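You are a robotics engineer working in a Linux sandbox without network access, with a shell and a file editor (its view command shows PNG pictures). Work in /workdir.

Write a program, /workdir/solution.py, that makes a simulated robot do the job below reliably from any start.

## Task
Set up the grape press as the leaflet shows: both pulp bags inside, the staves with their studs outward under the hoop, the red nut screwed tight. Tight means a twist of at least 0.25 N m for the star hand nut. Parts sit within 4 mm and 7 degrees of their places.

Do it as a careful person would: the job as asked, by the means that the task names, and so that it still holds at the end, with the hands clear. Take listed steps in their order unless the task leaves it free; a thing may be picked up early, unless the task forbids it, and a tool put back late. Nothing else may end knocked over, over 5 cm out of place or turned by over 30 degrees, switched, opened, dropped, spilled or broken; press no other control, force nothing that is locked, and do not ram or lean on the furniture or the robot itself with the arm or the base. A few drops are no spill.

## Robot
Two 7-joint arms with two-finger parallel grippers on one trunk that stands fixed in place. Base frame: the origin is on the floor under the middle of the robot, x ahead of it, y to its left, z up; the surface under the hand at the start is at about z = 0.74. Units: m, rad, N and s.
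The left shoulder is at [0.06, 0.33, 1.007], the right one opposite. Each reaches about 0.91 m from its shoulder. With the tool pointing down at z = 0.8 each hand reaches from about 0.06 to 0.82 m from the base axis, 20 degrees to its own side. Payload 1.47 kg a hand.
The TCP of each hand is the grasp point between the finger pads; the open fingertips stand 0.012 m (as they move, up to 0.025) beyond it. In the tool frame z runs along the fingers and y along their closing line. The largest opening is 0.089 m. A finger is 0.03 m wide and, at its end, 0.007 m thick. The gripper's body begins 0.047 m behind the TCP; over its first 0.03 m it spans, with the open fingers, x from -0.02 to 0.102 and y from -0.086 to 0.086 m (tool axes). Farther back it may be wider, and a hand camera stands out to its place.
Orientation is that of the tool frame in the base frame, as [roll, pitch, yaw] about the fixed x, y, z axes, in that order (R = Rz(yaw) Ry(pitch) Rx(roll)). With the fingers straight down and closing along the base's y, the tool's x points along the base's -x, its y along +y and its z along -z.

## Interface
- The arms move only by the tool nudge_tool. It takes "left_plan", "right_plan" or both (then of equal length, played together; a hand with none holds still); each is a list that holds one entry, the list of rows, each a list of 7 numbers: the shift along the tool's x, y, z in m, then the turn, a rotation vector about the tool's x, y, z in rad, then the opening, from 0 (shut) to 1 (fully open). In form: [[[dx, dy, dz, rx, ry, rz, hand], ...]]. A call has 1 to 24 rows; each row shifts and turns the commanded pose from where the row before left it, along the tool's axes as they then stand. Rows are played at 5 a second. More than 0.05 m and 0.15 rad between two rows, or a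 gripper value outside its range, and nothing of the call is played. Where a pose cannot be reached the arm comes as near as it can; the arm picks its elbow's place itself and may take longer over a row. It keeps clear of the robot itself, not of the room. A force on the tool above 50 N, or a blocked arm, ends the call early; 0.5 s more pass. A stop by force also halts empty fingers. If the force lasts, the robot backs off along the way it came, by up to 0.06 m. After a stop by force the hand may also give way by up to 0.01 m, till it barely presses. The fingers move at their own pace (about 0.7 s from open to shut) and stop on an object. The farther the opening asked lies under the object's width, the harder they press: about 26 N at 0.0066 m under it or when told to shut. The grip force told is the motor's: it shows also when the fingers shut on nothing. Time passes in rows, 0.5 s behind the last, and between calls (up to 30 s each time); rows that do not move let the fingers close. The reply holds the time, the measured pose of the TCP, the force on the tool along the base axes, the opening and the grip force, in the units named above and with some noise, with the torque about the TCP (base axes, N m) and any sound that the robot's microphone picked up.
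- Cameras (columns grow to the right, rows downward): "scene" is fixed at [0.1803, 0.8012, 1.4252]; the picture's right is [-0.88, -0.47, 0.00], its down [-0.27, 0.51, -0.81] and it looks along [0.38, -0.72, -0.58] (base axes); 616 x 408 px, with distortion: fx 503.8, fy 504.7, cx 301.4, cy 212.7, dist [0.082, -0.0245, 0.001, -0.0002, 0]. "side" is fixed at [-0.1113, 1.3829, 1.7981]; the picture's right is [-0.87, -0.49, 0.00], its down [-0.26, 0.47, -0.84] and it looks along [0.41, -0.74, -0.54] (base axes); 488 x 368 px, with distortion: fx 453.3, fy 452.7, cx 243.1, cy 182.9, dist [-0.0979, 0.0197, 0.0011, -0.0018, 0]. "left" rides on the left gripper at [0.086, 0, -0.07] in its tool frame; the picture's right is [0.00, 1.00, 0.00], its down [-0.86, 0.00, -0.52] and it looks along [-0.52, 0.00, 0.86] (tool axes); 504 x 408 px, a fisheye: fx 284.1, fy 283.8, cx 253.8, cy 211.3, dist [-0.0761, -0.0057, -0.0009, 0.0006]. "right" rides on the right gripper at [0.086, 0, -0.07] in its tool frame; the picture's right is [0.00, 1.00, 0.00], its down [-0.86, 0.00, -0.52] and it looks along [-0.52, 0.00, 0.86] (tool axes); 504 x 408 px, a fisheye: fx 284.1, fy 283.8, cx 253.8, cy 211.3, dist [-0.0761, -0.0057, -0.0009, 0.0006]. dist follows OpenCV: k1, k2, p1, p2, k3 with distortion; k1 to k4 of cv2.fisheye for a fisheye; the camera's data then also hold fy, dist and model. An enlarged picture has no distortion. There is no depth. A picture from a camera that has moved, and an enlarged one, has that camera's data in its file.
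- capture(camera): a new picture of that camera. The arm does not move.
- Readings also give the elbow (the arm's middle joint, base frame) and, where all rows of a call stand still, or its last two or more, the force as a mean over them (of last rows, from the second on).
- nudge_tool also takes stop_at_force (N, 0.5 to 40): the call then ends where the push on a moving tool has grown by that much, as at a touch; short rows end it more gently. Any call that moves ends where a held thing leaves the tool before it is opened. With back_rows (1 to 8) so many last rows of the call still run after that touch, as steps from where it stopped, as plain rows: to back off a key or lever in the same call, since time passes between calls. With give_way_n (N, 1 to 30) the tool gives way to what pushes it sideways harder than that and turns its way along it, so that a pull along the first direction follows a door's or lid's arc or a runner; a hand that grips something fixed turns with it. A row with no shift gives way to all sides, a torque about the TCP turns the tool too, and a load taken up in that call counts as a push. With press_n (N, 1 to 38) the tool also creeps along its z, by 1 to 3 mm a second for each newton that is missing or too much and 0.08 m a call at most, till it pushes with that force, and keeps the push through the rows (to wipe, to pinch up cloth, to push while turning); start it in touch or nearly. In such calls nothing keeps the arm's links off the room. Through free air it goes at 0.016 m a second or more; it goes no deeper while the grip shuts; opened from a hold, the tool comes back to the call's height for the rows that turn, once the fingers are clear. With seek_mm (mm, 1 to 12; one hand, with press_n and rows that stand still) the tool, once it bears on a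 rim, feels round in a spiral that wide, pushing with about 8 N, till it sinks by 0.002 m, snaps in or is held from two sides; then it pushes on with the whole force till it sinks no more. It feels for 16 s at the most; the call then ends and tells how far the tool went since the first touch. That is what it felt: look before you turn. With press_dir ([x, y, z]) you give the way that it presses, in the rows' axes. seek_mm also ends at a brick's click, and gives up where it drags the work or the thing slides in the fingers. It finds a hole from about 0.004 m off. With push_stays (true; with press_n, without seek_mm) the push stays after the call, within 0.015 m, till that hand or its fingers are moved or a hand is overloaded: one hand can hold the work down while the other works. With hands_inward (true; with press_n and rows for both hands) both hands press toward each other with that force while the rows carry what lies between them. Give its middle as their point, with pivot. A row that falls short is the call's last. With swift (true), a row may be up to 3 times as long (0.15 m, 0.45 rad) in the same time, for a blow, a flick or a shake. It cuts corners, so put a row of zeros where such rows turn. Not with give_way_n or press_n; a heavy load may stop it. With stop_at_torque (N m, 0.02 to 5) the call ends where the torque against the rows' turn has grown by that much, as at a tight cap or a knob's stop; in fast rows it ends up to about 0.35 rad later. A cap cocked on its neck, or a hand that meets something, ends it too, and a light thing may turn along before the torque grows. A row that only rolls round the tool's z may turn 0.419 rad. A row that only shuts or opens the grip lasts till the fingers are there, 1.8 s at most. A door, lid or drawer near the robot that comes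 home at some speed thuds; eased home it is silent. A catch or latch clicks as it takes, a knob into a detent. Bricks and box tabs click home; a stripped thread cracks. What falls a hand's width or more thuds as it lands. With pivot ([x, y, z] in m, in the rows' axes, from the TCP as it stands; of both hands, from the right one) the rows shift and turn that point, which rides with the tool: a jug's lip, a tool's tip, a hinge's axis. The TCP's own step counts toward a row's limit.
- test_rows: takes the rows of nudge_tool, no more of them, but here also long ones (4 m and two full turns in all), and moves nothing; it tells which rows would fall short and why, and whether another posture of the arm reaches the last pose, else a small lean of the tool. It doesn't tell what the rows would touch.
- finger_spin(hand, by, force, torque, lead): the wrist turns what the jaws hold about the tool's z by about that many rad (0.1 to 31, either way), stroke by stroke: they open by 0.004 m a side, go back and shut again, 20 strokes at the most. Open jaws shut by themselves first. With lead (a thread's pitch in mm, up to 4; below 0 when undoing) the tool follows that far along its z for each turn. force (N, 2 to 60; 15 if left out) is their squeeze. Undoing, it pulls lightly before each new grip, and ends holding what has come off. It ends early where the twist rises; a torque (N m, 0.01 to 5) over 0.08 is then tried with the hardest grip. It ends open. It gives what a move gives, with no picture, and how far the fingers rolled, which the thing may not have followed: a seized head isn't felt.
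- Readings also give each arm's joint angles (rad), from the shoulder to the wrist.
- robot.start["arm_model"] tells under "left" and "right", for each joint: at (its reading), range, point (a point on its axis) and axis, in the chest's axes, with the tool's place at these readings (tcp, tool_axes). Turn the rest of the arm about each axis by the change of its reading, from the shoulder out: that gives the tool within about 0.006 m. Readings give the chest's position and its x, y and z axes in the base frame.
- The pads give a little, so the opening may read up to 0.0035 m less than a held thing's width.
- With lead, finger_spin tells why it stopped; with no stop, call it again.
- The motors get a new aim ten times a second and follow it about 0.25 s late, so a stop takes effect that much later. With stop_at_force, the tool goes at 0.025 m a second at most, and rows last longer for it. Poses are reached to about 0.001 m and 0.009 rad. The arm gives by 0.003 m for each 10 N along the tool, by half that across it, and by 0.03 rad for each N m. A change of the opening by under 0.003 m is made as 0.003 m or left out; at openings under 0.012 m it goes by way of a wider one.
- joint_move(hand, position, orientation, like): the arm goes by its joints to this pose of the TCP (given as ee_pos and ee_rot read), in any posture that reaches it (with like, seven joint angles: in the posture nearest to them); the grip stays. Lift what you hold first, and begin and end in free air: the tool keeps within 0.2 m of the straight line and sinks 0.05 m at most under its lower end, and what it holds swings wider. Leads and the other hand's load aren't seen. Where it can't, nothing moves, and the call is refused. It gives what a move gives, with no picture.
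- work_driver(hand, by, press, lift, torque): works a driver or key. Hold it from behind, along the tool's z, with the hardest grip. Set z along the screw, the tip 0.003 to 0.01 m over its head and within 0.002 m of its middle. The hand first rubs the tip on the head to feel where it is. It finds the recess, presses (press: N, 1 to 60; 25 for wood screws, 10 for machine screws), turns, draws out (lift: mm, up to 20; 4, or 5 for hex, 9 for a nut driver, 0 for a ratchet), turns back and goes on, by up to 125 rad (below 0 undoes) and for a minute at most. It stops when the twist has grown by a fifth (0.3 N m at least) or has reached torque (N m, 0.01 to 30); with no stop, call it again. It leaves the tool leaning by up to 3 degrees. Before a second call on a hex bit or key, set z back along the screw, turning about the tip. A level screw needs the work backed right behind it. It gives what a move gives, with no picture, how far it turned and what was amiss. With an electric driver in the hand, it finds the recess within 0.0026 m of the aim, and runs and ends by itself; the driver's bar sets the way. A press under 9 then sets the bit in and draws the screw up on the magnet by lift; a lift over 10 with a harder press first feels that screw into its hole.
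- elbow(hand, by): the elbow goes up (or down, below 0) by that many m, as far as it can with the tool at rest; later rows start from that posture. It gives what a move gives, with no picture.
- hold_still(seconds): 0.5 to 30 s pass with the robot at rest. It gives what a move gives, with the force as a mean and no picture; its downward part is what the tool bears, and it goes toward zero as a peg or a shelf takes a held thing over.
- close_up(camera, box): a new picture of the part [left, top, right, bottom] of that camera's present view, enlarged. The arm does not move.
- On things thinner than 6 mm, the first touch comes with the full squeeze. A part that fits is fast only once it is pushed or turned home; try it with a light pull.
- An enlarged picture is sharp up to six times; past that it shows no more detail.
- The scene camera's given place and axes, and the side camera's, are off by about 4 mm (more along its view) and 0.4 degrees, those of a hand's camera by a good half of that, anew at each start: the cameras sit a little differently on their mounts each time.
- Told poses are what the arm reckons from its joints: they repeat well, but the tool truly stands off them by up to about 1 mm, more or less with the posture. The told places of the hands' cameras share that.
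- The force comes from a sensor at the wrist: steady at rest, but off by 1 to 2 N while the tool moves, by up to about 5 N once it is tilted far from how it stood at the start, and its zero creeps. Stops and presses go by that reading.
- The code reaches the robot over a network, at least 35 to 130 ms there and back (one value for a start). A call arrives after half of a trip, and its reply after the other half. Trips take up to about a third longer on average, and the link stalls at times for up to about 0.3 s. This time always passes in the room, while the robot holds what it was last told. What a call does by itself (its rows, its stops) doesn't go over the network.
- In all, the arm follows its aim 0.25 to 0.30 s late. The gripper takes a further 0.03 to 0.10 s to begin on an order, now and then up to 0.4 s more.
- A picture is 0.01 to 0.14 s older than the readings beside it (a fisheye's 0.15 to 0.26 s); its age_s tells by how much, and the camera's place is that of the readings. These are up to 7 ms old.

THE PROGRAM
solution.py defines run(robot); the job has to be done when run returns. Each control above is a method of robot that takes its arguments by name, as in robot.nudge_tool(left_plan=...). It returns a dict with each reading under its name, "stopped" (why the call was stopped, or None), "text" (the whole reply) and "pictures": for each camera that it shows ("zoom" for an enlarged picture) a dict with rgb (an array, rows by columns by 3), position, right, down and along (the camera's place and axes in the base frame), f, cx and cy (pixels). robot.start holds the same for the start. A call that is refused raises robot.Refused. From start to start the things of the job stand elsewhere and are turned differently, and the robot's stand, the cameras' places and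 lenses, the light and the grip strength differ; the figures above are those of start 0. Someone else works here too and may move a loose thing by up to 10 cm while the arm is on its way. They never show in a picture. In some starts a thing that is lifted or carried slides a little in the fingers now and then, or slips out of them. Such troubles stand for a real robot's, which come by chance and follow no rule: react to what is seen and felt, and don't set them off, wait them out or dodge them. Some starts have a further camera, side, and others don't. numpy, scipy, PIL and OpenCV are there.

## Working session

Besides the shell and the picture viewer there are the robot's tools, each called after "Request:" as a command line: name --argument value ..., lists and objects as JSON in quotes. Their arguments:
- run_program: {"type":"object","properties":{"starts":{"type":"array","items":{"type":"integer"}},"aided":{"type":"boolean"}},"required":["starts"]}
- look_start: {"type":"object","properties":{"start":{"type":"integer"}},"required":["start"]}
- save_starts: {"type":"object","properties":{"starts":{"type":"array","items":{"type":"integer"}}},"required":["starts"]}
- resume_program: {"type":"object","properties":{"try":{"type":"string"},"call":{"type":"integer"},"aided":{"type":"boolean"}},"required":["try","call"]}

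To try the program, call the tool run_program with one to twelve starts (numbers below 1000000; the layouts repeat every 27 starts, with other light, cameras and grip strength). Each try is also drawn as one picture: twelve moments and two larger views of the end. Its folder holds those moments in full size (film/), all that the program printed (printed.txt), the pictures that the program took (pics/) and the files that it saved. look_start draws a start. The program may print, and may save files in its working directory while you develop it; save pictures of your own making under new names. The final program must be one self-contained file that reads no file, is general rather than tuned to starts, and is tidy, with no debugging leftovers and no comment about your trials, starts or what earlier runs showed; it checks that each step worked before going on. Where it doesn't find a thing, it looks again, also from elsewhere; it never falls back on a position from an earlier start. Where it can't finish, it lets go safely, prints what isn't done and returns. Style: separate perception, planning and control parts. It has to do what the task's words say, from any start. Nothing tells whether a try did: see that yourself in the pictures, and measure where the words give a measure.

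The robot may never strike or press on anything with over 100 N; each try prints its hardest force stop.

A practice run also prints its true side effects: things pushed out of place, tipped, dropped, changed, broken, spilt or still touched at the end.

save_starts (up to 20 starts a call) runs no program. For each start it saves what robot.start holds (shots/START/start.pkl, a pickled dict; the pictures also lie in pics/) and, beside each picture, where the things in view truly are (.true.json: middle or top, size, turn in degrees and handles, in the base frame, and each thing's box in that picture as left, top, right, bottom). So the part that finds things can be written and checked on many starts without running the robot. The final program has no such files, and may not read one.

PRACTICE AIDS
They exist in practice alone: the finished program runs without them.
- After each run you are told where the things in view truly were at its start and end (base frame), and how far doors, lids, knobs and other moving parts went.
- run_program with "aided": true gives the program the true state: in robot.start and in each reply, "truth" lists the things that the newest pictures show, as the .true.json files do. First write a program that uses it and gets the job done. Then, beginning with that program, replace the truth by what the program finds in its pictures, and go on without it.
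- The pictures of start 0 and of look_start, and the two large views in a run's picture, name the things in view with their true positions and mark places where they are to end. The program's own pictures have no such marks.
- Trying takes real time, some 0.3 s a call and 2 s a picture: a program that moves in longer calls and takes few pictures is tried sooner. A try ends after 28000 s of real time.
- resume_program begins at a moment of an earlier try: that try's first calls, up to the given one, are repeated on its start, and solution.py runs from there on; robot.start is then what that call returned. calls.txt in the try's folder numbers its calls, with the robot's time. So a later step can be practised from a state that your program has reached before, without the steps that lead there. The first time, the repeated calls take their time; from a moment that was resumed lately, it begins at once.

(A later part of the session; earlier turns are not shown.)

View /workdir/v/a.png

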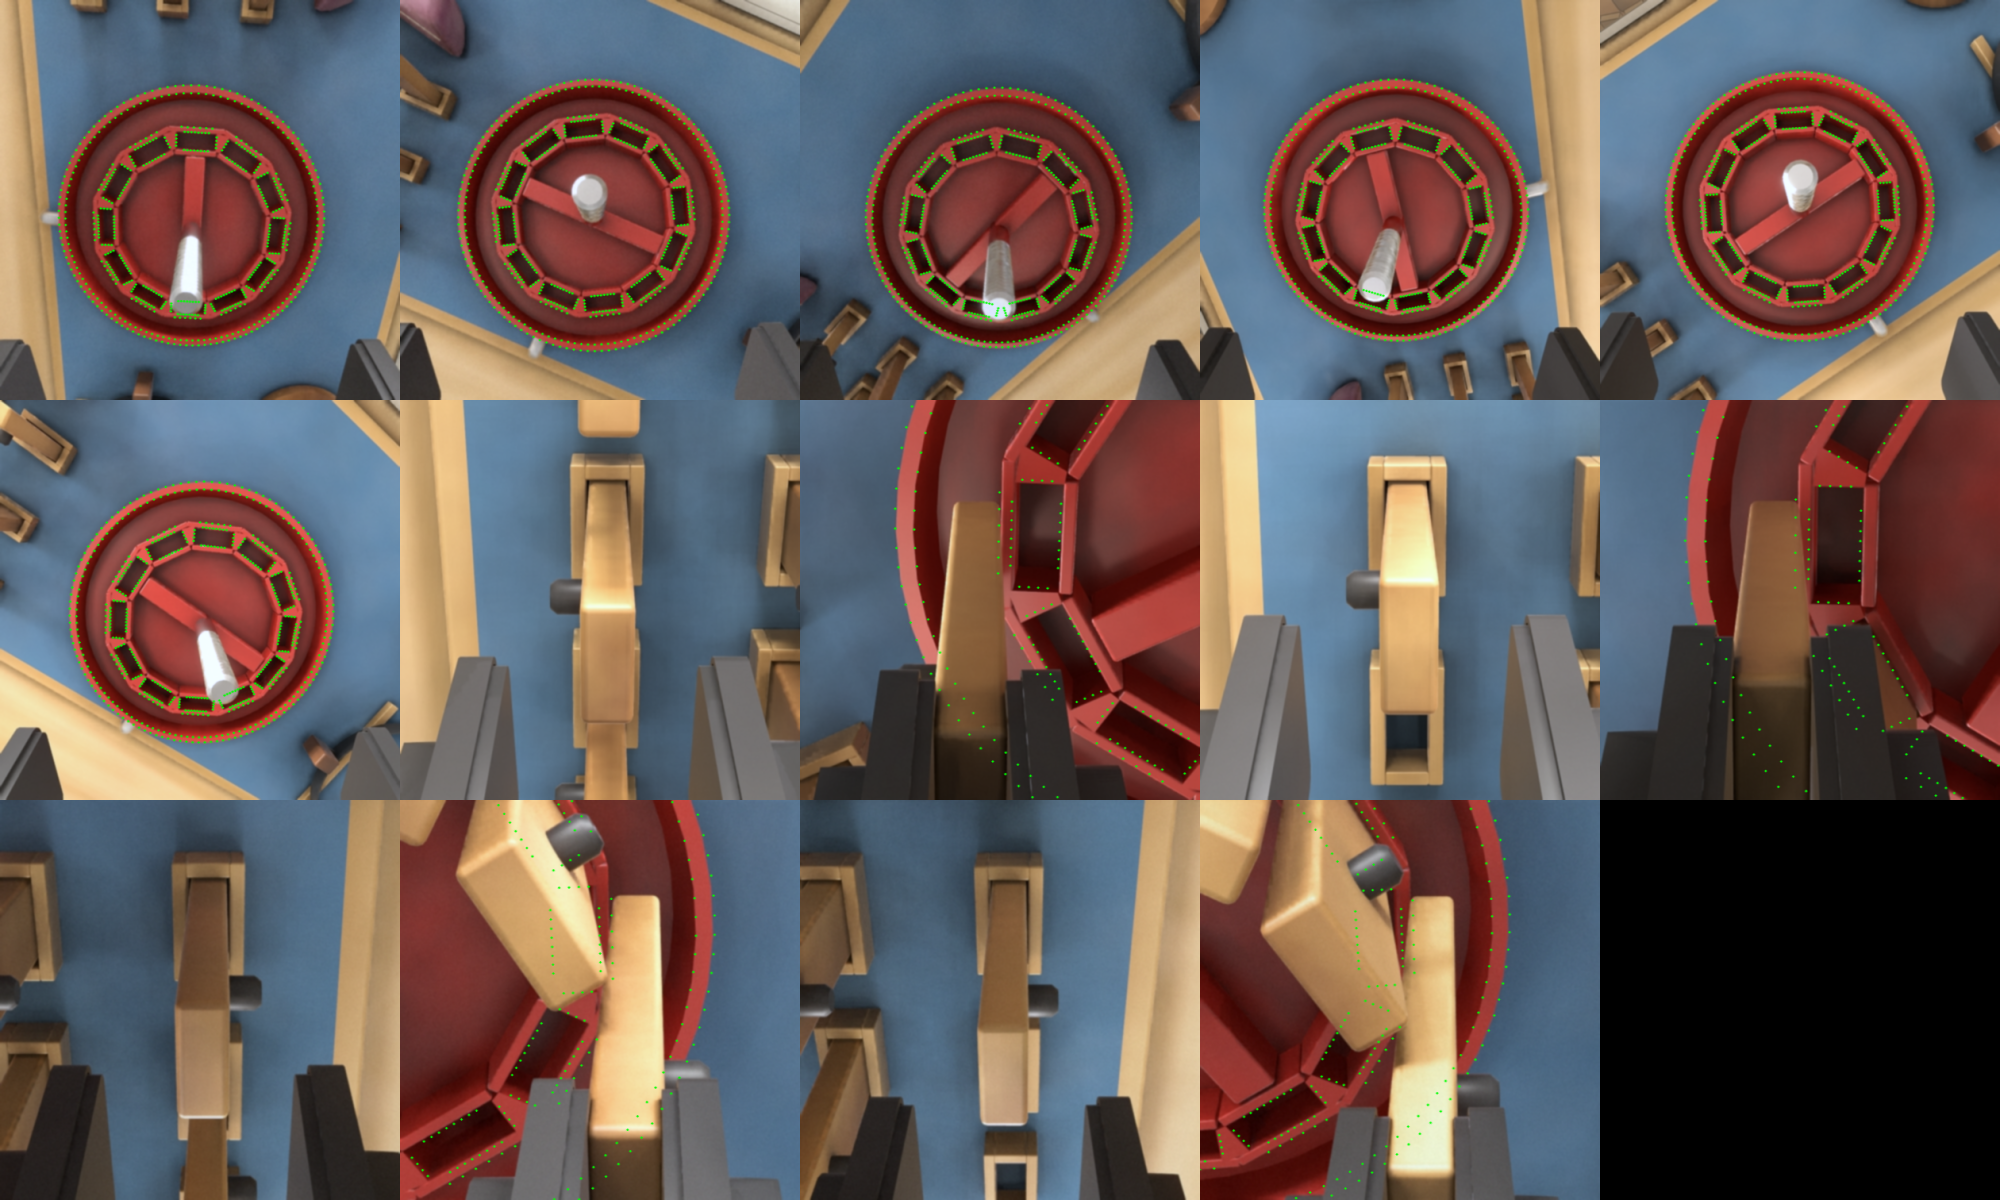

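```bash
cd /workdir && wc -l src/*.py dev/*.py && cat mk.sh build.sh
```

```text
  155 src/a_base.py
  105 src/b_kit.py
  289 src/c_see.py
   64 src/d_see2.py
  171 src/e_plan.py
  180 src/g_control.py
  156 src/h_job.py
   18 dev/c1.py
   38 dev/cam.py
    8 dev/data.py
   85 dev/fit.py
   48 dev/harness.py
   21 dev/lib.py
   20 dev/m1.py
   14 dev/m2.py
   37 dev/m3.py
   19 dev/m4.py
    8 dev/m5.py
   14 dev/m6.py
    5 dev/m_a.py
   15 dev/mont.py
   10 dev/t1.py
   18 dev/t2.py
   12 dev/t3.py
   23 dev/t4.py
   36 dev/x0.py
   41 dev/x1.py
 1610 total
#!/bin/bash
cd /workdir; cat dev/harness.py "$1" > /tmp/main.py; ./build.sh /tmp/main.py
#!/bin/bash
# usage: build.sh main.py [final]
cd /workdir
cat src/[a-y]_*.py "$1" > solution.py
if [ "$2" = final ]; then sed -i '/# dbg$/d' solution.py; fi
python3 -m py_compile solution.py && python3 -m pyflakes solution.py 2>/dev/null
```

```bash
cd /workdir && cat src/a_base.py src/b_kit.py
```

```text
"""Sets up the grape press: pulp bags, staves, hoop, plate, washer and star nut.

The parts of this file, in order: geometry, the kit, perception, planning, control, the job.
Poses are 4 x 4 matrices in the robot's base frame; units are m, rad, N and s.
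"""
import copy
import itertools

import cv2
import numpy as np
from scipy.ndimage import map_coordinates
from scipy.optimize import least_squares, linear_sum_assignment
from scipy.spatial import ConvexHull
from scipy.spatial.transform import Rotation


class Trouble(Exception):
    """A step did not work, and the job cannot go on."""


class Dropped(Exception):
    """What the hand carried has left it."""


# ======================================================================================
# Geometry
# ======================================================================================

DEG = np.pi / 180
UP = np.array([0.0, 0.0, 1.0])
FINGERS_DOWN = np.diag([1.0, -1.0, -1.0, 1.0])
inverse = np.linalg.inv
norm = np.linalg.norm


def shift(x=0.0, y=0.0, z=0.0):
    pose = np.eye(4)
    pose[:3, 3] = x, y, z
    return pose


def spin(x=0.0, y=0.0, z=0.0):
    """The turn with this rotation vector."""
    pose = np.eye(4)
    pose[:3, :3] = cv2.Rodrigues(np.array([x, y, z], float))[0]
    return pose


def offset(values):
    """A shift and a rotation vector, six numbers, as a pose."""
    return shift(*values[:3]) @ spin(*values[3:6])


def turn_of(pose):
    return Rotation.from_matrix(pose[:3, :3]).as_rotvec()


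def place(pose, points):
    return np.asarray(points, float) @ pose[:3, :3].T + pose[:3, 3]


def moved(pose, by):
    return shift(*by) @ pose


def turned(pose, by, about=None):
    """The pose turned by a rotation vector in base axes, about a point or its own origin."""
    about = pose[:3, 3] if about is None else np.asarray(about)
    return shift(*about) @ spin(*by) @ shift(*-about) @ pose


def unit(vector):
    return vector / (norm(vector, axis=-1, keepdims=True) + 1e-12)


def wrap(angle, period=2 * np.pi):
    return (angle + period / 2) % period - period / 2


def bearing(vector):
    return np.arctan2(vector[1], vector[0])


def swing(a, b):
    """The rotation vector of the least turn that takes direction a to direction b."""
    axis = np.cross(a, b)
    return unit(axis) * np.arctan2(norm(axis), a @ b)


def tilt_of(pose):
    return np.arccos(np.clip(pose[2, 2], -1, 1))


def levelled(pose):
    return turned(pose, swing(pose[:3, 2], UP))


def tool_pose(position, heading, pitch=0.0):
    """Fingers down, the camera on the side of `heading`, the fingers leaning toward it by `pitch`."""
    return shift(*position) @ spin(z=heading) @ FINGERS_DOWN @ spin(y=pitch)


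def lean_and_heading(tool):
    lean = swing(-UP, tool[:3, 2])
    return lean, bearing((spin(*-lean) @ tool)[:3, 0])


def circle(radius, z, count=48):
    angles = np.linspace(0, 2 * np.pi, count, endpoint=False)
    return np.stack([radius * np.cos(angles), radius * np.sin(angles), np.full(count, z)], 1)


class Solid:
    """A box, or an upright cylinder, by the pose of its middle and its half sizes."""

    def __init__(self, pose, half, is_round=False):
        self.pose, self.half, self.is_round = pose, np.array(half, float), is_round

    def at(self, pose):
        return Solid(pose @ self.pose, self.half, self.is_round)

    def distance(self, points):
        local = np.abs((points - self.pose[:3, 3]) @ self.pose[:3, :3])
        if self.is_round:
            beyond = np.stack([np.hypot(local[..., 0], local[..., 1]), local[..., 2]], -1) - self.half[1:]
        else:
            beyond = local - self.half
        return norm(np.maximum(beyond, 0), axis=-1) + np.minimum(beyond.max(-1), 0)

    def surface(self, spacing):
        grid = np.meshgrid(*[np.linspace(-h, h, int(2 * h / spacing) + 2) for h in self.half])
        points = np.stack(grid, -1).reshape(-1, 3)
        points = points[(np.abs(points) > self.half - 1e-9).any(1)]
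        if self.is_round:
            flat = points[:, :2]
            points[:, :2] = unit(flat) * np.abs(flat).max(1, keepdims=True)
        return place(self.pose, points)


def box(x, y, z):
    """The box that spans these three ranges."""
    low, high = np.sort(np.array([x, y, z], float)).T
    return Solid(shift(*(low + high) / 2), (high - low) / 2)


def cylinder(radius, bottom, top):
    return Solid(shift(z=(bottom + top) / 2), (radius, radius, (top - bottom) / 2), True)


def clearance(points, solids, far=0.03):
    """The least distance from the points to the solids, `far` at most."""
    middle = (points.min(0) + points.max(0)) / 2
    extent = norm(points.max(0) - middle)
    return min([far] + [s.distance(points).min() for s in solids if s.distance(middle) < extent + far])


# ======================================================================================
# The kit: sizes of the parts, and the places that the leaflet gives them
# ======================================================================================
# The press frame lies on the mat under the spindle. The spout points along its -x and
# the rib runs along its y. A part's frame lies in the middle of its underside.

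TABLE_Z = 0.74
BOARD_THICKNESS = 0.012
MAT_Z = TABLE_Z + BOARD_THICKNESS
BOARD_X, BOARD_Y = (-0.120, 0.180), (-0.395, 0.395)

PAN_RADIUS, PAN_RIM_INSIDE, PAN_HEIGHT, PAN_FLOOR = 0.0935, 0.089, 0.040, 0.026
SOCKET_RADIUS, SOCKET_HALF_DEPTH, SOCKET_HALF_WIDTH, RING_OUTSIDE = 0.0605, 0.0056, 0.0131, 0.069
SPINDLE_RADIUS, SPINDLE_TOP = 0.006, 0.158
SOCKET_STEPS = ([60, 30, 0, -30, -60, -90], [90, 120, 150, 180, 210, 240])

STAVE_THICKNESS, STAVE_WIDTH, STAVE_HEIGHT, STUD_HEIGHT = 0.010, 0.025, 0.095, 0.065
RACK_X, RACK_Y = (-0.075, -0.020, 0.035), (0.155, 0.210, 0.265, 0.320)
RACK_HEIGHT = 0.015

BAG_THICKNESS, BAG_LENGTH, BAG_HEIGHT = 0.040, 0.096, 0.055
BAG_FROM_SPINDLE = 0.029

HOOP_RADIUS, HOOP_BAND, HANDLE_RADIUS, HANDLE_TOP, HOOP_ON_BARS = 0.0705, 0.012, 0.090, 0.036, 0.008
PLATE_RADIUS, PLATE_DISC, HUB_RADIUS, PLATE_HEIGHT, HOLE_RADIUS = 0.052, 0.010, 0.021, 0.045, 0.0075
WASHER_RADIUS, WASHER_HEIGHT = 0.017, 0.012
NUT_RADIUS, NUT_HEIGHT, WING_RADIUS, WING_THICKNESS, WING_BOTTOM = 0.016, 0.026, 0.029, 0.008, 0.008
NUT_TORQUE = 0.25


def socket_pose(press, azimuth):
    """Where a stave stands in its socket; the stave's x is the way its stud points."""
    return press @ spin(z=azimuth * DEG) @ shift(SOCKET_RADIUS, 0, PAN_FLOOR)


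def pocket_pose(press, side):
    """Where a bag stands, beyond the rib (side 0) or before it (1); its x is toward its round side."""
    return press @ spin(z=side * np.pi) @ shift(BAG_FROM_SPINDLE, 0, PAN_FLOOR)


def bag_corners():
    radius = (BAG_LENGTH ** 2 / 4 + BAG_THICKNESS ** 2) / (2 * BAG_THICKNESS)
    arc = np.linspace(-1, 1, 21) * np.arcsin(BAG_LENGTH / 2 / radius)
    return np.array([[radius * (np.cos(a) - 1) + BAG_THICKNESS / 2, radius * np.sin(a), z]
                     for a in arc for z in (0, BAG_HEIGHT)])


def pair(half):
    return -half, half


WINGS = [box(pair(WING_RADIUS), pair(WING_THICKNESS / 2), (WING_BOTTOM, NUT_HEIGHT)).at(spin(z=a))
         for a in (0, np.pi / 2)]

SOLIDS = {
    "stave": [box(pair(STAVE_THICKNESS / 2), pair(STAVE_WIDTH / 2), (0, STAVE_HEIGHT)),
              box((0, 0.013), pair(0.004), (STUD_HEIGHT - 0.004, STUD_HEIGHT + 0.004))],
    "bag": [box((-0.02, x), pair(y), (0, BAG_HEIGHT))
            for x, y in ((-0.008, 0.048), (0.004, 0.040), (0.013, 0.031), (0.020, 0.018))],
    "hoop": [box((HOOP_RADIUS - 0.002, HOOP_RADIUS + 0.002), pair(0.019), (0, HOOP_BAND)).at(spin(z=k * 30 * DEG))
             for k in range(12)]
    + [box(pair(0.007), (s * HANDLE_RADIUS - 0.008, s * HANDLE_RADIUS + 0.008), (0, HANDLE_TOP)) for s in (1, -1)],
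    "plate": [cylinder(PLATE_RADIUS, 0, PLATE_DISC), cylinder(HUB_RADIUS, 0, PLATE_HEIGHT)],
    "washer": [cylinder(WASHER_RADIUS, 0, WASHER_HEIGHT)],
    "nut": [cylinder(NUT_RADIUS, 0, NUT_HEIGHT)] + WINGS,
}

CORNERS = {
    "pan": np.vstack([circle(PAN_RADIUS, 0.012), circle(PAN_RADIUS, PAN_HEIGHT)]),
    "stave": SOLIDS["stave"][0].surface(1.0),
    "bag": bag_corners(),
    "hoop": np.vstack([s.surface(1.0) for s in SOLIDS["hoop"]]),
    "plate": np.vstack([circle(PLATE_RADIUS, 0), circle(PLATE_RADIUS, PLATE_DISC), circle(HUB_RADIUS, PLATE_HEIGHT)]),
    "washer": np.vstack([circle(WASHER_RADIUS, 0), circle(WASHER_RADIUS, WASHER_HEIGHT)]),
    "nut": np.vstack([circle(NUT_RADIUS, 0), circle(NUT_RADIUS, NUT_HEIGHT)] + [w.surface(1.0) for w in WINGS]),
}


class Part:
    """A loose part and where it is believed to be."""

    def __init__(self, kind, pose):
        self.kind, self.pose = kind, pose

    def solids(self):
        return [s.at(self.pose) for s in SOLIDS[self.kind]]

    def corners(self):
        return place(self.pose, CORNERS[self.kind])

    def middle(self):
        return place(self.pose, [0, 0, CORNERS[self.kind][:, 2].max() / 2])


FIXTURES = {
    "table": [box(pair(2), pair(2), (-0.2, -BOARD_THICKNESS))],
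    "board": [box(BOARD_X, BOARD_Y, (-0.02, 0))],
    "leaflet": [box((0, 0.10), (-0.205, 0.230), (0, 0.305)).at(shift(0.198, 0, -BOARD_THICKNESS) @ spin(y=27 * DEG))],
    "pan": [cylinder(PAN_RADIUS, 0, PAN_HEIGHT), box((-0.115, 0), pair(0.008), (0, PAN_FLOOR))],
    "spindle": [cylinder(SPINDLE_RADIUS, 0, SPINDLE_TOP)],
    "holders": [box((x - 0.009, x + 0.009), (y - 0.017, y + 0.017), (0, RACK_HEIGHT)) for x in RACK_X for y in RACK_Y],
    "bars": [box((-0.11, 0.04), (y - 0.006, y + 0.006), (0, HOOP_ON_BARS)) for y in (-0.19, -0.29)],
}
```

```bash
cd /workdir && cat src/c_see.py src/d_see2.py
```

```text
# ======================================================================================
# Perception
# ======================================================================================

TABLE_TINT = np.array([0.20, -0.32])  # log(red / green) and log(blue / green) of the table top


class Camera:
    """A pinhole or fisheye lens at a pose; x is the picture's right, y its down."""

    def __init__(self, picture):
        u, _, vt = np.linalg.svd(np.array([picture[k] for k in ("right", "down", "along")], float).T)
        self.pose = shift(*picture["position"])
        self.pose[:3, :3] = u @ vt
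        self.focal = np.array([picture["f"], picture.get("fy", picture["f"])])
        self.centre = np.array([picture["cx"], picture["cy"]])
        self.fisheye = picture["dist"] if picture.get("model") == "fisheye" else None
        self.size = np.array(picture["rgb"].shape[1::-1])

    def at(self, pose):
        other = copy.copy(self)
        other.pose = pose
        return other

    def stretch(self, angle):
        return 1 + sum(k * angle ** (2 * i + 2) for i, k in enumerate(self.fisheye))

    def project(self, points):
        local = (np.asarray(points, float) - self.pose[:3, 3]) @ self.pose[:3, :3]
        if self.fisheye is None:
            return local[..., :2] / np.maximum(local[..., 2:], 1e-6) * self.focal + self.centre
        angle = np.minimum(np.arctan2(norm(local[..., :2], axis=-1, keepdims=True), local[..., 2:]), 1.6)
        return unit(local[..., :2]) * angle * self.stretch(angle) * self.focal + self.centre

    def rays(self, pixels):
        flat = (np.asarray(pixels, float) - self.centre) / self.focal
        radius = norm(flat, axis=-1, keepdims=True)
        angle = np.arctan(radius)
        if self.fisheye is not None:
            for _ in range(15):
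                angle = radius / self.stretch(angle)
        return np.concatenate([unit(flat) * np.sin(angle), np.cos(angle)], -1) @ self.pose[:3, :3].T

    def on_level(self, pixels, z):
        rays = self.rays(pixels)
        return self.pose[:3, 3] + rays * (z - self.pose[2, 3]) / np.minimum(rays[..., 2:], -1e-3)

    def shows(self, pixels, border=4):
        return ((pixels > border) & (pixels < self.size - 1 - border)).all(-1)


class View(Camera):
    """A picture with its camera, corrected for how the camera sits and for its colour cast."""

    def __init__(self, picture, mount_error=np.eye(4), cast=(0.0, 0.0)):
        super().__init__(picture)
        self.pose = self.pose @ mount_error
        gains = np.exp([-cast[0], 0, -cast[1]]).astype(np.float32)
        self.rgb = cv2.GaussianBlur(picture["rgb"].astype(np.float32), (0, 0), 0.9) * gains
        logs = np.log(self.rgb + 2)
        self.warm, self.cool = logs[..., 0] - logs[..., 1], logs[..., 2] - logs[..., 1]

    def mask(self, kind):
        warm, cool, lit = self.warm, self.cool, self.rgb.max(-1) > 14
        if kind in ("pan", "nut"):
            found = (warm > 0.50) & (warm + cool > 0.27)
        elif kind == "washer":
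            found = cool + 0.45 * warm < -0.46
        elif kind == "bag":
            found = (warm + cool > 0.13) & (warm > 0.05) & (warm < 0.62) & (cool > 0.35 * warm - 0.24)
        elif kind == "mat":
            found = (warm < -0.08) & (cool > 0.0)
        else:
            found = (warm > 0.08) & (warm < 0.62) & (warm + cool < 0.13)
        return found & lit

    def sample(self, image, points):
        """The image's values at the points, zero where the picture does not show them."""
        pixels = self.project(points)
        return map_coordinates(image.astype(np.float32), [pixels[..., 1], pixels[..., 0]], order=1)


def colour_cast(view):
    """How far the table top's colour, the commonest warm one in a wide view, is from its usual one."""
    tints = np.stack([view.warm, view.cool], -1)[view.rgb[..., 1] > 50]
    tint = TABLE_TINT
    for reach in (0.22, 0.12, 0.08):
        near = tints[norm(tints - tint, axis=1) < reach]
        tint = np.median(near, 0) if len(near) > 500 else tint
    return tint - TABLE_TINT


def level_grid(frame, xs, ys, z, step):
    x, y = np.meshgrid(np.arange(*xs, step), np.arange(*ys, step), indexing="ij")
    return place(frame, np.stack([x, y, np.full_like(x, z)], -1))


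def ring_mean(image, inner, outer):
    """The mean over a ring round each pixel."""
    span = np.arange(-int(outer), int(outer) + 1)
    radius = np.hypot(*np.meshgrid(span, span))
    kernel = ((radius >= inner) & (radius <= outer)).astype(np.float32)
    return cv2.filter2D(image, -1, kernel / kernel.sum(), borderType=cv2.BORDER_CONSTANT)


def unhidden(camera, points, solids, margin=0.001, skip=0.004):
    """Which points the camera sees past the solids."""
    toward = unit(camera.pose[:3, 3] - points)
    steps = np.arange(skip, 0.13, 0.003)
    samples = points[:, None] + toward[:, None] * steps[:, None]
    free = np.ones(len(points), bool)
    for solid in solids:
        free[free] = solid.distance(samples[free]).min(1) > margin
    return free


# ---------------------------------------------------------------------------- outlines

OUTLINE_DIRECTIONS = circle(1.0, 0.0, 36)[:, :2]


def blobs(view, kind, least_area=12):
    """The pixel outlines of all patches of a kind's colour, the largest first."""
    size = 3 if view.fisheye is not None else 5
    mask = cv2.medianBlur(view.mask(kind).astype(np.uint8), size)
    mask = cv2.morphologyEx(mask, cv2.MORPH_CLOSE, np.ones((size, size), np.uint8))
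    found = cv2.findContours(mask, cv2.RETR_EXTERNAL, cv2.CHAIN_APPROX_NONE)[0]
    found = sorted((c for c in found if cv2.contourArea(c) >= least_area), key=cv2.contourArea, reverse=True)
    return [c[:, 0].astype(np.float32) for c in found]


def extent(pixels):
    return (pixels @ OUTLINE_DIRECTIONS.T).max(0)


def fit_outline(sightings, corners, pose, free=range(6), rounds=25):
    """Fits a body's pose to its convex outlines in some views; gives the pose and the misfit in m."""
    free = list(free)
    seen = []
    for view, outline in sightings:
        farthest = outline[(outline @ OUTLINE_DIRECTIONS.T).argmax(0)]
        scale = norm(pose[:3, 3] - view.pose[:3, 3]) / view.focal[0]
        seen.append((view, extent(outline) + 0.5, scale * view.shows(farthest, 1)))

    def posed(values):
        change = np.zeros(6)
        change[free] = values
        return turned(moved(pose, change[:3]), change[3:])

    def misfit(values):
        points = place(posed(values), corners)
        return np.concatenate([(extent(view.project(points)) - wanted) * scale for view, wanted, scale in seen])

    result = least_squares(misfit, np.zeros(len(free)), loss="soft_l1", f_scale=0.001, max_nfev=rounds,
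                           x_scale=np.array([0.01] * 3 + [0.3] * 3)[free], gtol=1e-12, ftol=1e-4)
    return posed(result.x), np.abs(result.fun).mean()


# ------------------------------------------------------------------------------- edges
# An edge is a row of six numbers: a point and the edge's direction there. Seen from
# the camera, the side on which the chosen colour measure is higher lies to its right.

def line_edges(start, end, count, inset=0.12):
    start, end = np.array(start, float), np.array(end, float)
    points = start + (end - start) * np.linspace(inset, 1 - inset, count)[:, None]
    return np.hstack([points, np.tile(unit(end - start), (count, 1))])


def circle_edges(radius, z, count, higher_inside):
    points = circle(radius, z, count)
    return np.hstack([points, unit(np.cross(UP, points)) * (-1 if higher_inside else 1)])


def place_edges(pose, edges):
    return np.hstack([place(pose, edges[:, :3]), edges[:, 3:] @ pose[:3, :3].T])


def trace_edges(camera, image, edges, reach):
    """Looks across each edge for the steepest step: a rise in a grey image, any change in a coloured one."""
    pixels = camera.project(edges[:, :3])
    along = unit(camera.project(edges[:, :3] + 1e-4 * edges[:, 3:]) - pixels)
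    across = np.stack([-along[:, 1], along[:, 0]], 1)
    steps = np.arange(-reach - 1, reach + 1.01, 0.5)
    spots = (pixels[:, None, None] + across[:, None, None] * steps[:, None, None]
             + along[:, None, None] * np.array([-2.0, 0.0, 2.0])[:, None])
    layers = np.moveaxis(np.atleast_3d(image), 2, 0)
    profile = np.array([map_coordinates(layer, [spots[..., 1], spots[..., 0]], order=1, mode="nearest").mean(-1)
                        for layer in layers])
    slope = profile[..., 2:] - profile[..., :-2]
    slope = slope[0] if image.ndim == 2 else norm(slope, axis=0)
    best = np.clip(slope.argmax(1), 1, slope.shape[1] - 2)
    before, peak, after = (slope[np.arange(len(edges)), best + k] for k in (-1, 0, 1))
    found = steps[1:-1][best] + 0.25 * np.clip((before - after) / np.minimum(before - 2 * peak + after, -1e-6), -2, 2)
    good = (peak > 1.5) & (peak >= before) & (peak >= after) & camera.shows(pixels)
    return pixels + across * found[:, None], across, good


def fit_edges(predict, images, spread, reaches, start=None):
    """Finds the numbers for which predicted edges lie on those in the images.

    predict(numbers) gives a camera and its edges for each image; `spread` tells how far
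    from zero each number is expected. Gives the numbers and the share of edges that fit.
    """
    spread = np.array(spread, float)
    numbers = np.zeros(len(spread)) if start is None else np.array(start, float)
    for reach in reaches:
        traced = [trace_edges(camera, image, edges, reach) for (camera, edges), image in zip(predict(numbers), images)]

        def gaps(values):
            return np.concatenate([((camera.project(edges[:, :3]) - found) * across).sum(1)[good]
                                   for (camera, edges), (found, across, good) in zip(predict(values), traced)])

        gap = gaps(numbers)
        slopes = np.stack([(gaps(numbers + 1e-6 * e) - gap) / 1e-6 for e in np.eye(len(numbers))], 1)
        prior, step = 2.0 / spread ** 2, np.zeros(len(numbers))
        for _ in range(8):
            weights = 1 / (1 + ((gap + slopes @ step) / max(0.6, reach / 3)) ** 2)
            step = -np.linalg.solve(slopes.T @ (slopes * weights[:, None]) + np.diag(prior),
                                    slopes.T @ (weights * gap) + prior * numbers)
        numbers = numbers + step
    shown = sum(camera.shows(camera.project(edges[:, :3])).sum() for camera, edges in predict(numbers))
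    return numbers, (np.abs(gap + slopes @ step) < 1.2).sum() / max(shown, 10)


def fit_pose(views, images, edges, pose, spread, reaches):
    """Fits a body's pose to its edges (a set for each view, in the body's frame)."""
    numbers, share = fit_edges(lambda x: [(v, place_edges(pose @ offset(x), e)) for v, e in zip(views, edges)],
                               images, np.maximum(spread, 1e-7), reaches)
    return pose @ offset(numbers), share


def reaches_for(view, point, doubt):
    """Search widths in pixels that narrow down from a doubt given in m."""
    widest = max(doubt * view.focal[0] / norm(point - view.pose[:3, 3]), 3.0)
    return np.maximum(widest * np.array([1.0, 0.7, 0.45, 0.25, 0.0, 0.0]), 2.5)


# ------------------------------------------------------------------------------ the pan

def pan_edges():
    """The sockets' mouths, the outside of their ring and the rim; the tops are the brighter red."""
    inner, outer, half = SOCKET_RADIUS - SOCKET_HALF_DEPTH, SOCKET_RADIUS + SOCKET_HALF_DEPTH, SOCKET_HALF_WIDTH
    mouth = [[inner, -half, PAN_HEIGHT], [outer, -half, PAN_HEIGHT], [outer, half, PAN_HEIGHT], [inner, half, PAN_HEIGHT]]
    socket = np.vstack([line_edges(mouth[k - 1], mouth[k], 8 if k % 2 == 0 else 4, 0.2) for k in range(4)]
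                       + [line_edges([RING_OUTSIDE, half, PAN_HEIGHT], [RING_OUTSIDE, -half, PAN_HEIGHT], 6)])
    return np.vstack([place_edges(spin(z=k * 30 * DEG), socket) for k in range(12)]
                     + [circle_edges(PAN_RADIUS, PAN_HEIGHT, 120, True), circle_edges(PAN_RIM_INSIDE, PAN_HEIGHT, 120, False)])


PAN_EDGES = pan_edges()


def find_press(views):
    """The press frame, roughly: the red disc that the blue mat surrounds, turned as the mat is."""
    step, best = 0.004, (0.0, None)
    grid = level_grid(np.eye(4), (0.25, 1.05), (-0.75, 0.75), MAT_Z, step)
    mat = np.zeros(grid.shape[:2], np.float32)
    for view in views:
        blue = view.sample(view.mask("mat"), grid)
        red = view.sample(view.mask("pan"), grid + 0.7 * PAN_HEIGHT * UP)
        score = ring_mean(red, 0, PAN_RADIUS / step) * np.minimum(2 * ring_mean(blue, 0.10 / step, 0.125 / step), 1)
        peak = np.unravel_index(score.argmax(), score.shape)
        best = max(best, (score[peak], grid[peak]), key=lambda found: found[0])
        mat = np.maximum(mat, blue)
    if best[0] < 0.5:
        return None
    mat = cv2.morphologyEx((mat > 0.5).astype(np.uint8), cv2.MORPH_OPEN, np.ones((3, 3), np.uint8))
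    points = grid[mat > 0][:, :2]
    points = points[(np.abs(points - best[1][:2]) < (0.23, 0.44)).all(1)]
    return shift(*best[1]) @ spin(z=wrap(cv2.minAreaRect(points.astype(np.float32))[2] * DEG, np.pi / 2))


def calibrate(views, press):
    """From close views of the bare pan: the press frame, and how the camera sits off its told place."""
    outlines = [(v, max(blobs(v, "pan"), key=cv2.contourArea, default=None)) for v in views]
    if any(outline is None for _, outline in outlines):
        return press, np.eye(4), 0.0
    press, _ = fit_outline(outlines, CORNERS["pan"], press, free=(0, 1))

    def predict(x):
        edges = place_edges(press @ shift(*x[:3]) @ spin(z=x[3]), PAN_EDGES)
        return [(view.at(view.pose @ offset(x[4:])), edges) for view in views]

    spread = [0.005, 0.005, 0.00005, 0.02] + [0.002] * 3 + [0.004] * 3
    images = [view.rgb[..., 0] for view in views]
    numbers, share = fit_edges(predict, images, spread, (12, 10, 8, 6, 4, 3, 2.5, 2.5))
    return press @ shift(*numbers[:2]) @ spin(z=numbers[3]), offset(numbers[4:]), share


# ------------------------------------------------------------------------------- staves

STAVE_ROUNDING = 0.001


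def woodiness(view):
    """High on bare wood, low on the red pan."""
    return view.rgb[..., 1] - 0.45 * view.rgb[..., 0]


def stave_top_edges():
    x, y, z = STAVE_THICKNESS / 2, STAVE_WIDTH / 2, STAVE_HEIGHT - STAVE_ROUNDING / 2
    corners = [[-x, -y, z], [-x, y, z], [x, y, z], [x, -y, z]]
    return np.vstack([line_edges(corners[k - 1], corners[k], 4 if k % 2 == 0 else 9) for k in range(4)])


def stave_outline_edges(view, pose, low, high):
    """The edges of a stave, between two heights on it, that stand out against what lies behind."""
    half = np.array([STAVE_THICKNESS, STAVE_WIDTH, STAVE_HEIGHT]) / 2
    eye = place(inverse(pose), view.pose[:3, 3]) - half[2] * UP
    core, edges = half - STAVE_ROUNDING, []
    for along, (a, b) in enumerate(((1, 2), (0, 2), (0, 1))):
        for sign_a, sign_b in itertools.product((1, -1), repeat=2):
            if (sign_a * eye[a] > core[a]) == (sign_b * eye[b] > core[b]):
                continue
            middle, direction = np.zeros(3), np.eye(3)[along]
            middle[[a, b]] = sign_a * core[a], sign_b * core[b]
            outward = unit(np.cross(direction, eye - middle))
            if outward @ middle < 0:
                outward, direction = -outward, -direction
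            middle = middle + STAVE_ROUNDING * outward + half[2] * UP
            edges.append(line_edges(middle + direction * core[along], middle - direction * core[along],
                                    int(core[along] / (0.001 if along == 2 else 0.0004)), 0.06))
    edges = np.vstack(edges)
    return edges[(edges[:, 2] >= low) & (edges[:, 2] <= high)]


def find_rack_stave(view, pose, solids):
    """Refines where a stave stands, by its outline against the mat; None if it is not there."""
    edges = stave_outline_edges(view, pose, RACK_HEIGHT + 0.02, 1.0)
    edges = edges[unhidden(view, place(pose, edges[:, :3]), solids)]
    pose, share = fit_pose([view], [view.rgb[..., 0] - view.rgb[..., 2]], [edges], pose,
                           [0.002, 0.002, 0, 0, 0, 0.01], reaches_for(view, pose[:3, 3], 0.003))
    print("   rack share", round(share, 2), len(edges))  # dbg
    return pose if share > 0.4 else None


def see_held_stave(view, pose, solids):
    """Where the stave in the hand is, by the outline of its lower half; and how well that fits."""
    edges = stave_outline_edges(view, pose, -1.0, 0.05)
    edges = edges[unhidden(view, place(pose, edges[:, :3]), solids)]
    edges = np.vstack([edges] + 2 * [edges[edges[:, 2] < 0.002]])
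    return fit_pose([view], [woodiness(view)], [edges], pose, [0.002, 0.004, 0.0003, 0.004, 0.01, 0.004],
                    reaches_for(view, pose[:3, 3], 0.005))


def see_pan(view, press, solids):
    """The press frame as this one view shows it; and how well that fits."""
    edges = PAN_EDGES[view.shows(view.project(place(press, PAN_EDGES[:, :3])))]
    edges = edges[unhidden(view, place(press, edges[:, :3]), solids, 0.002)]
    return fit_pose([view], [view.rgb[..., 0]], [edges], press, [0.001, 0.001, 0, 0, 0, 0.002],
                    reaches_for(view, press[:3, 3], 0.0016))
```

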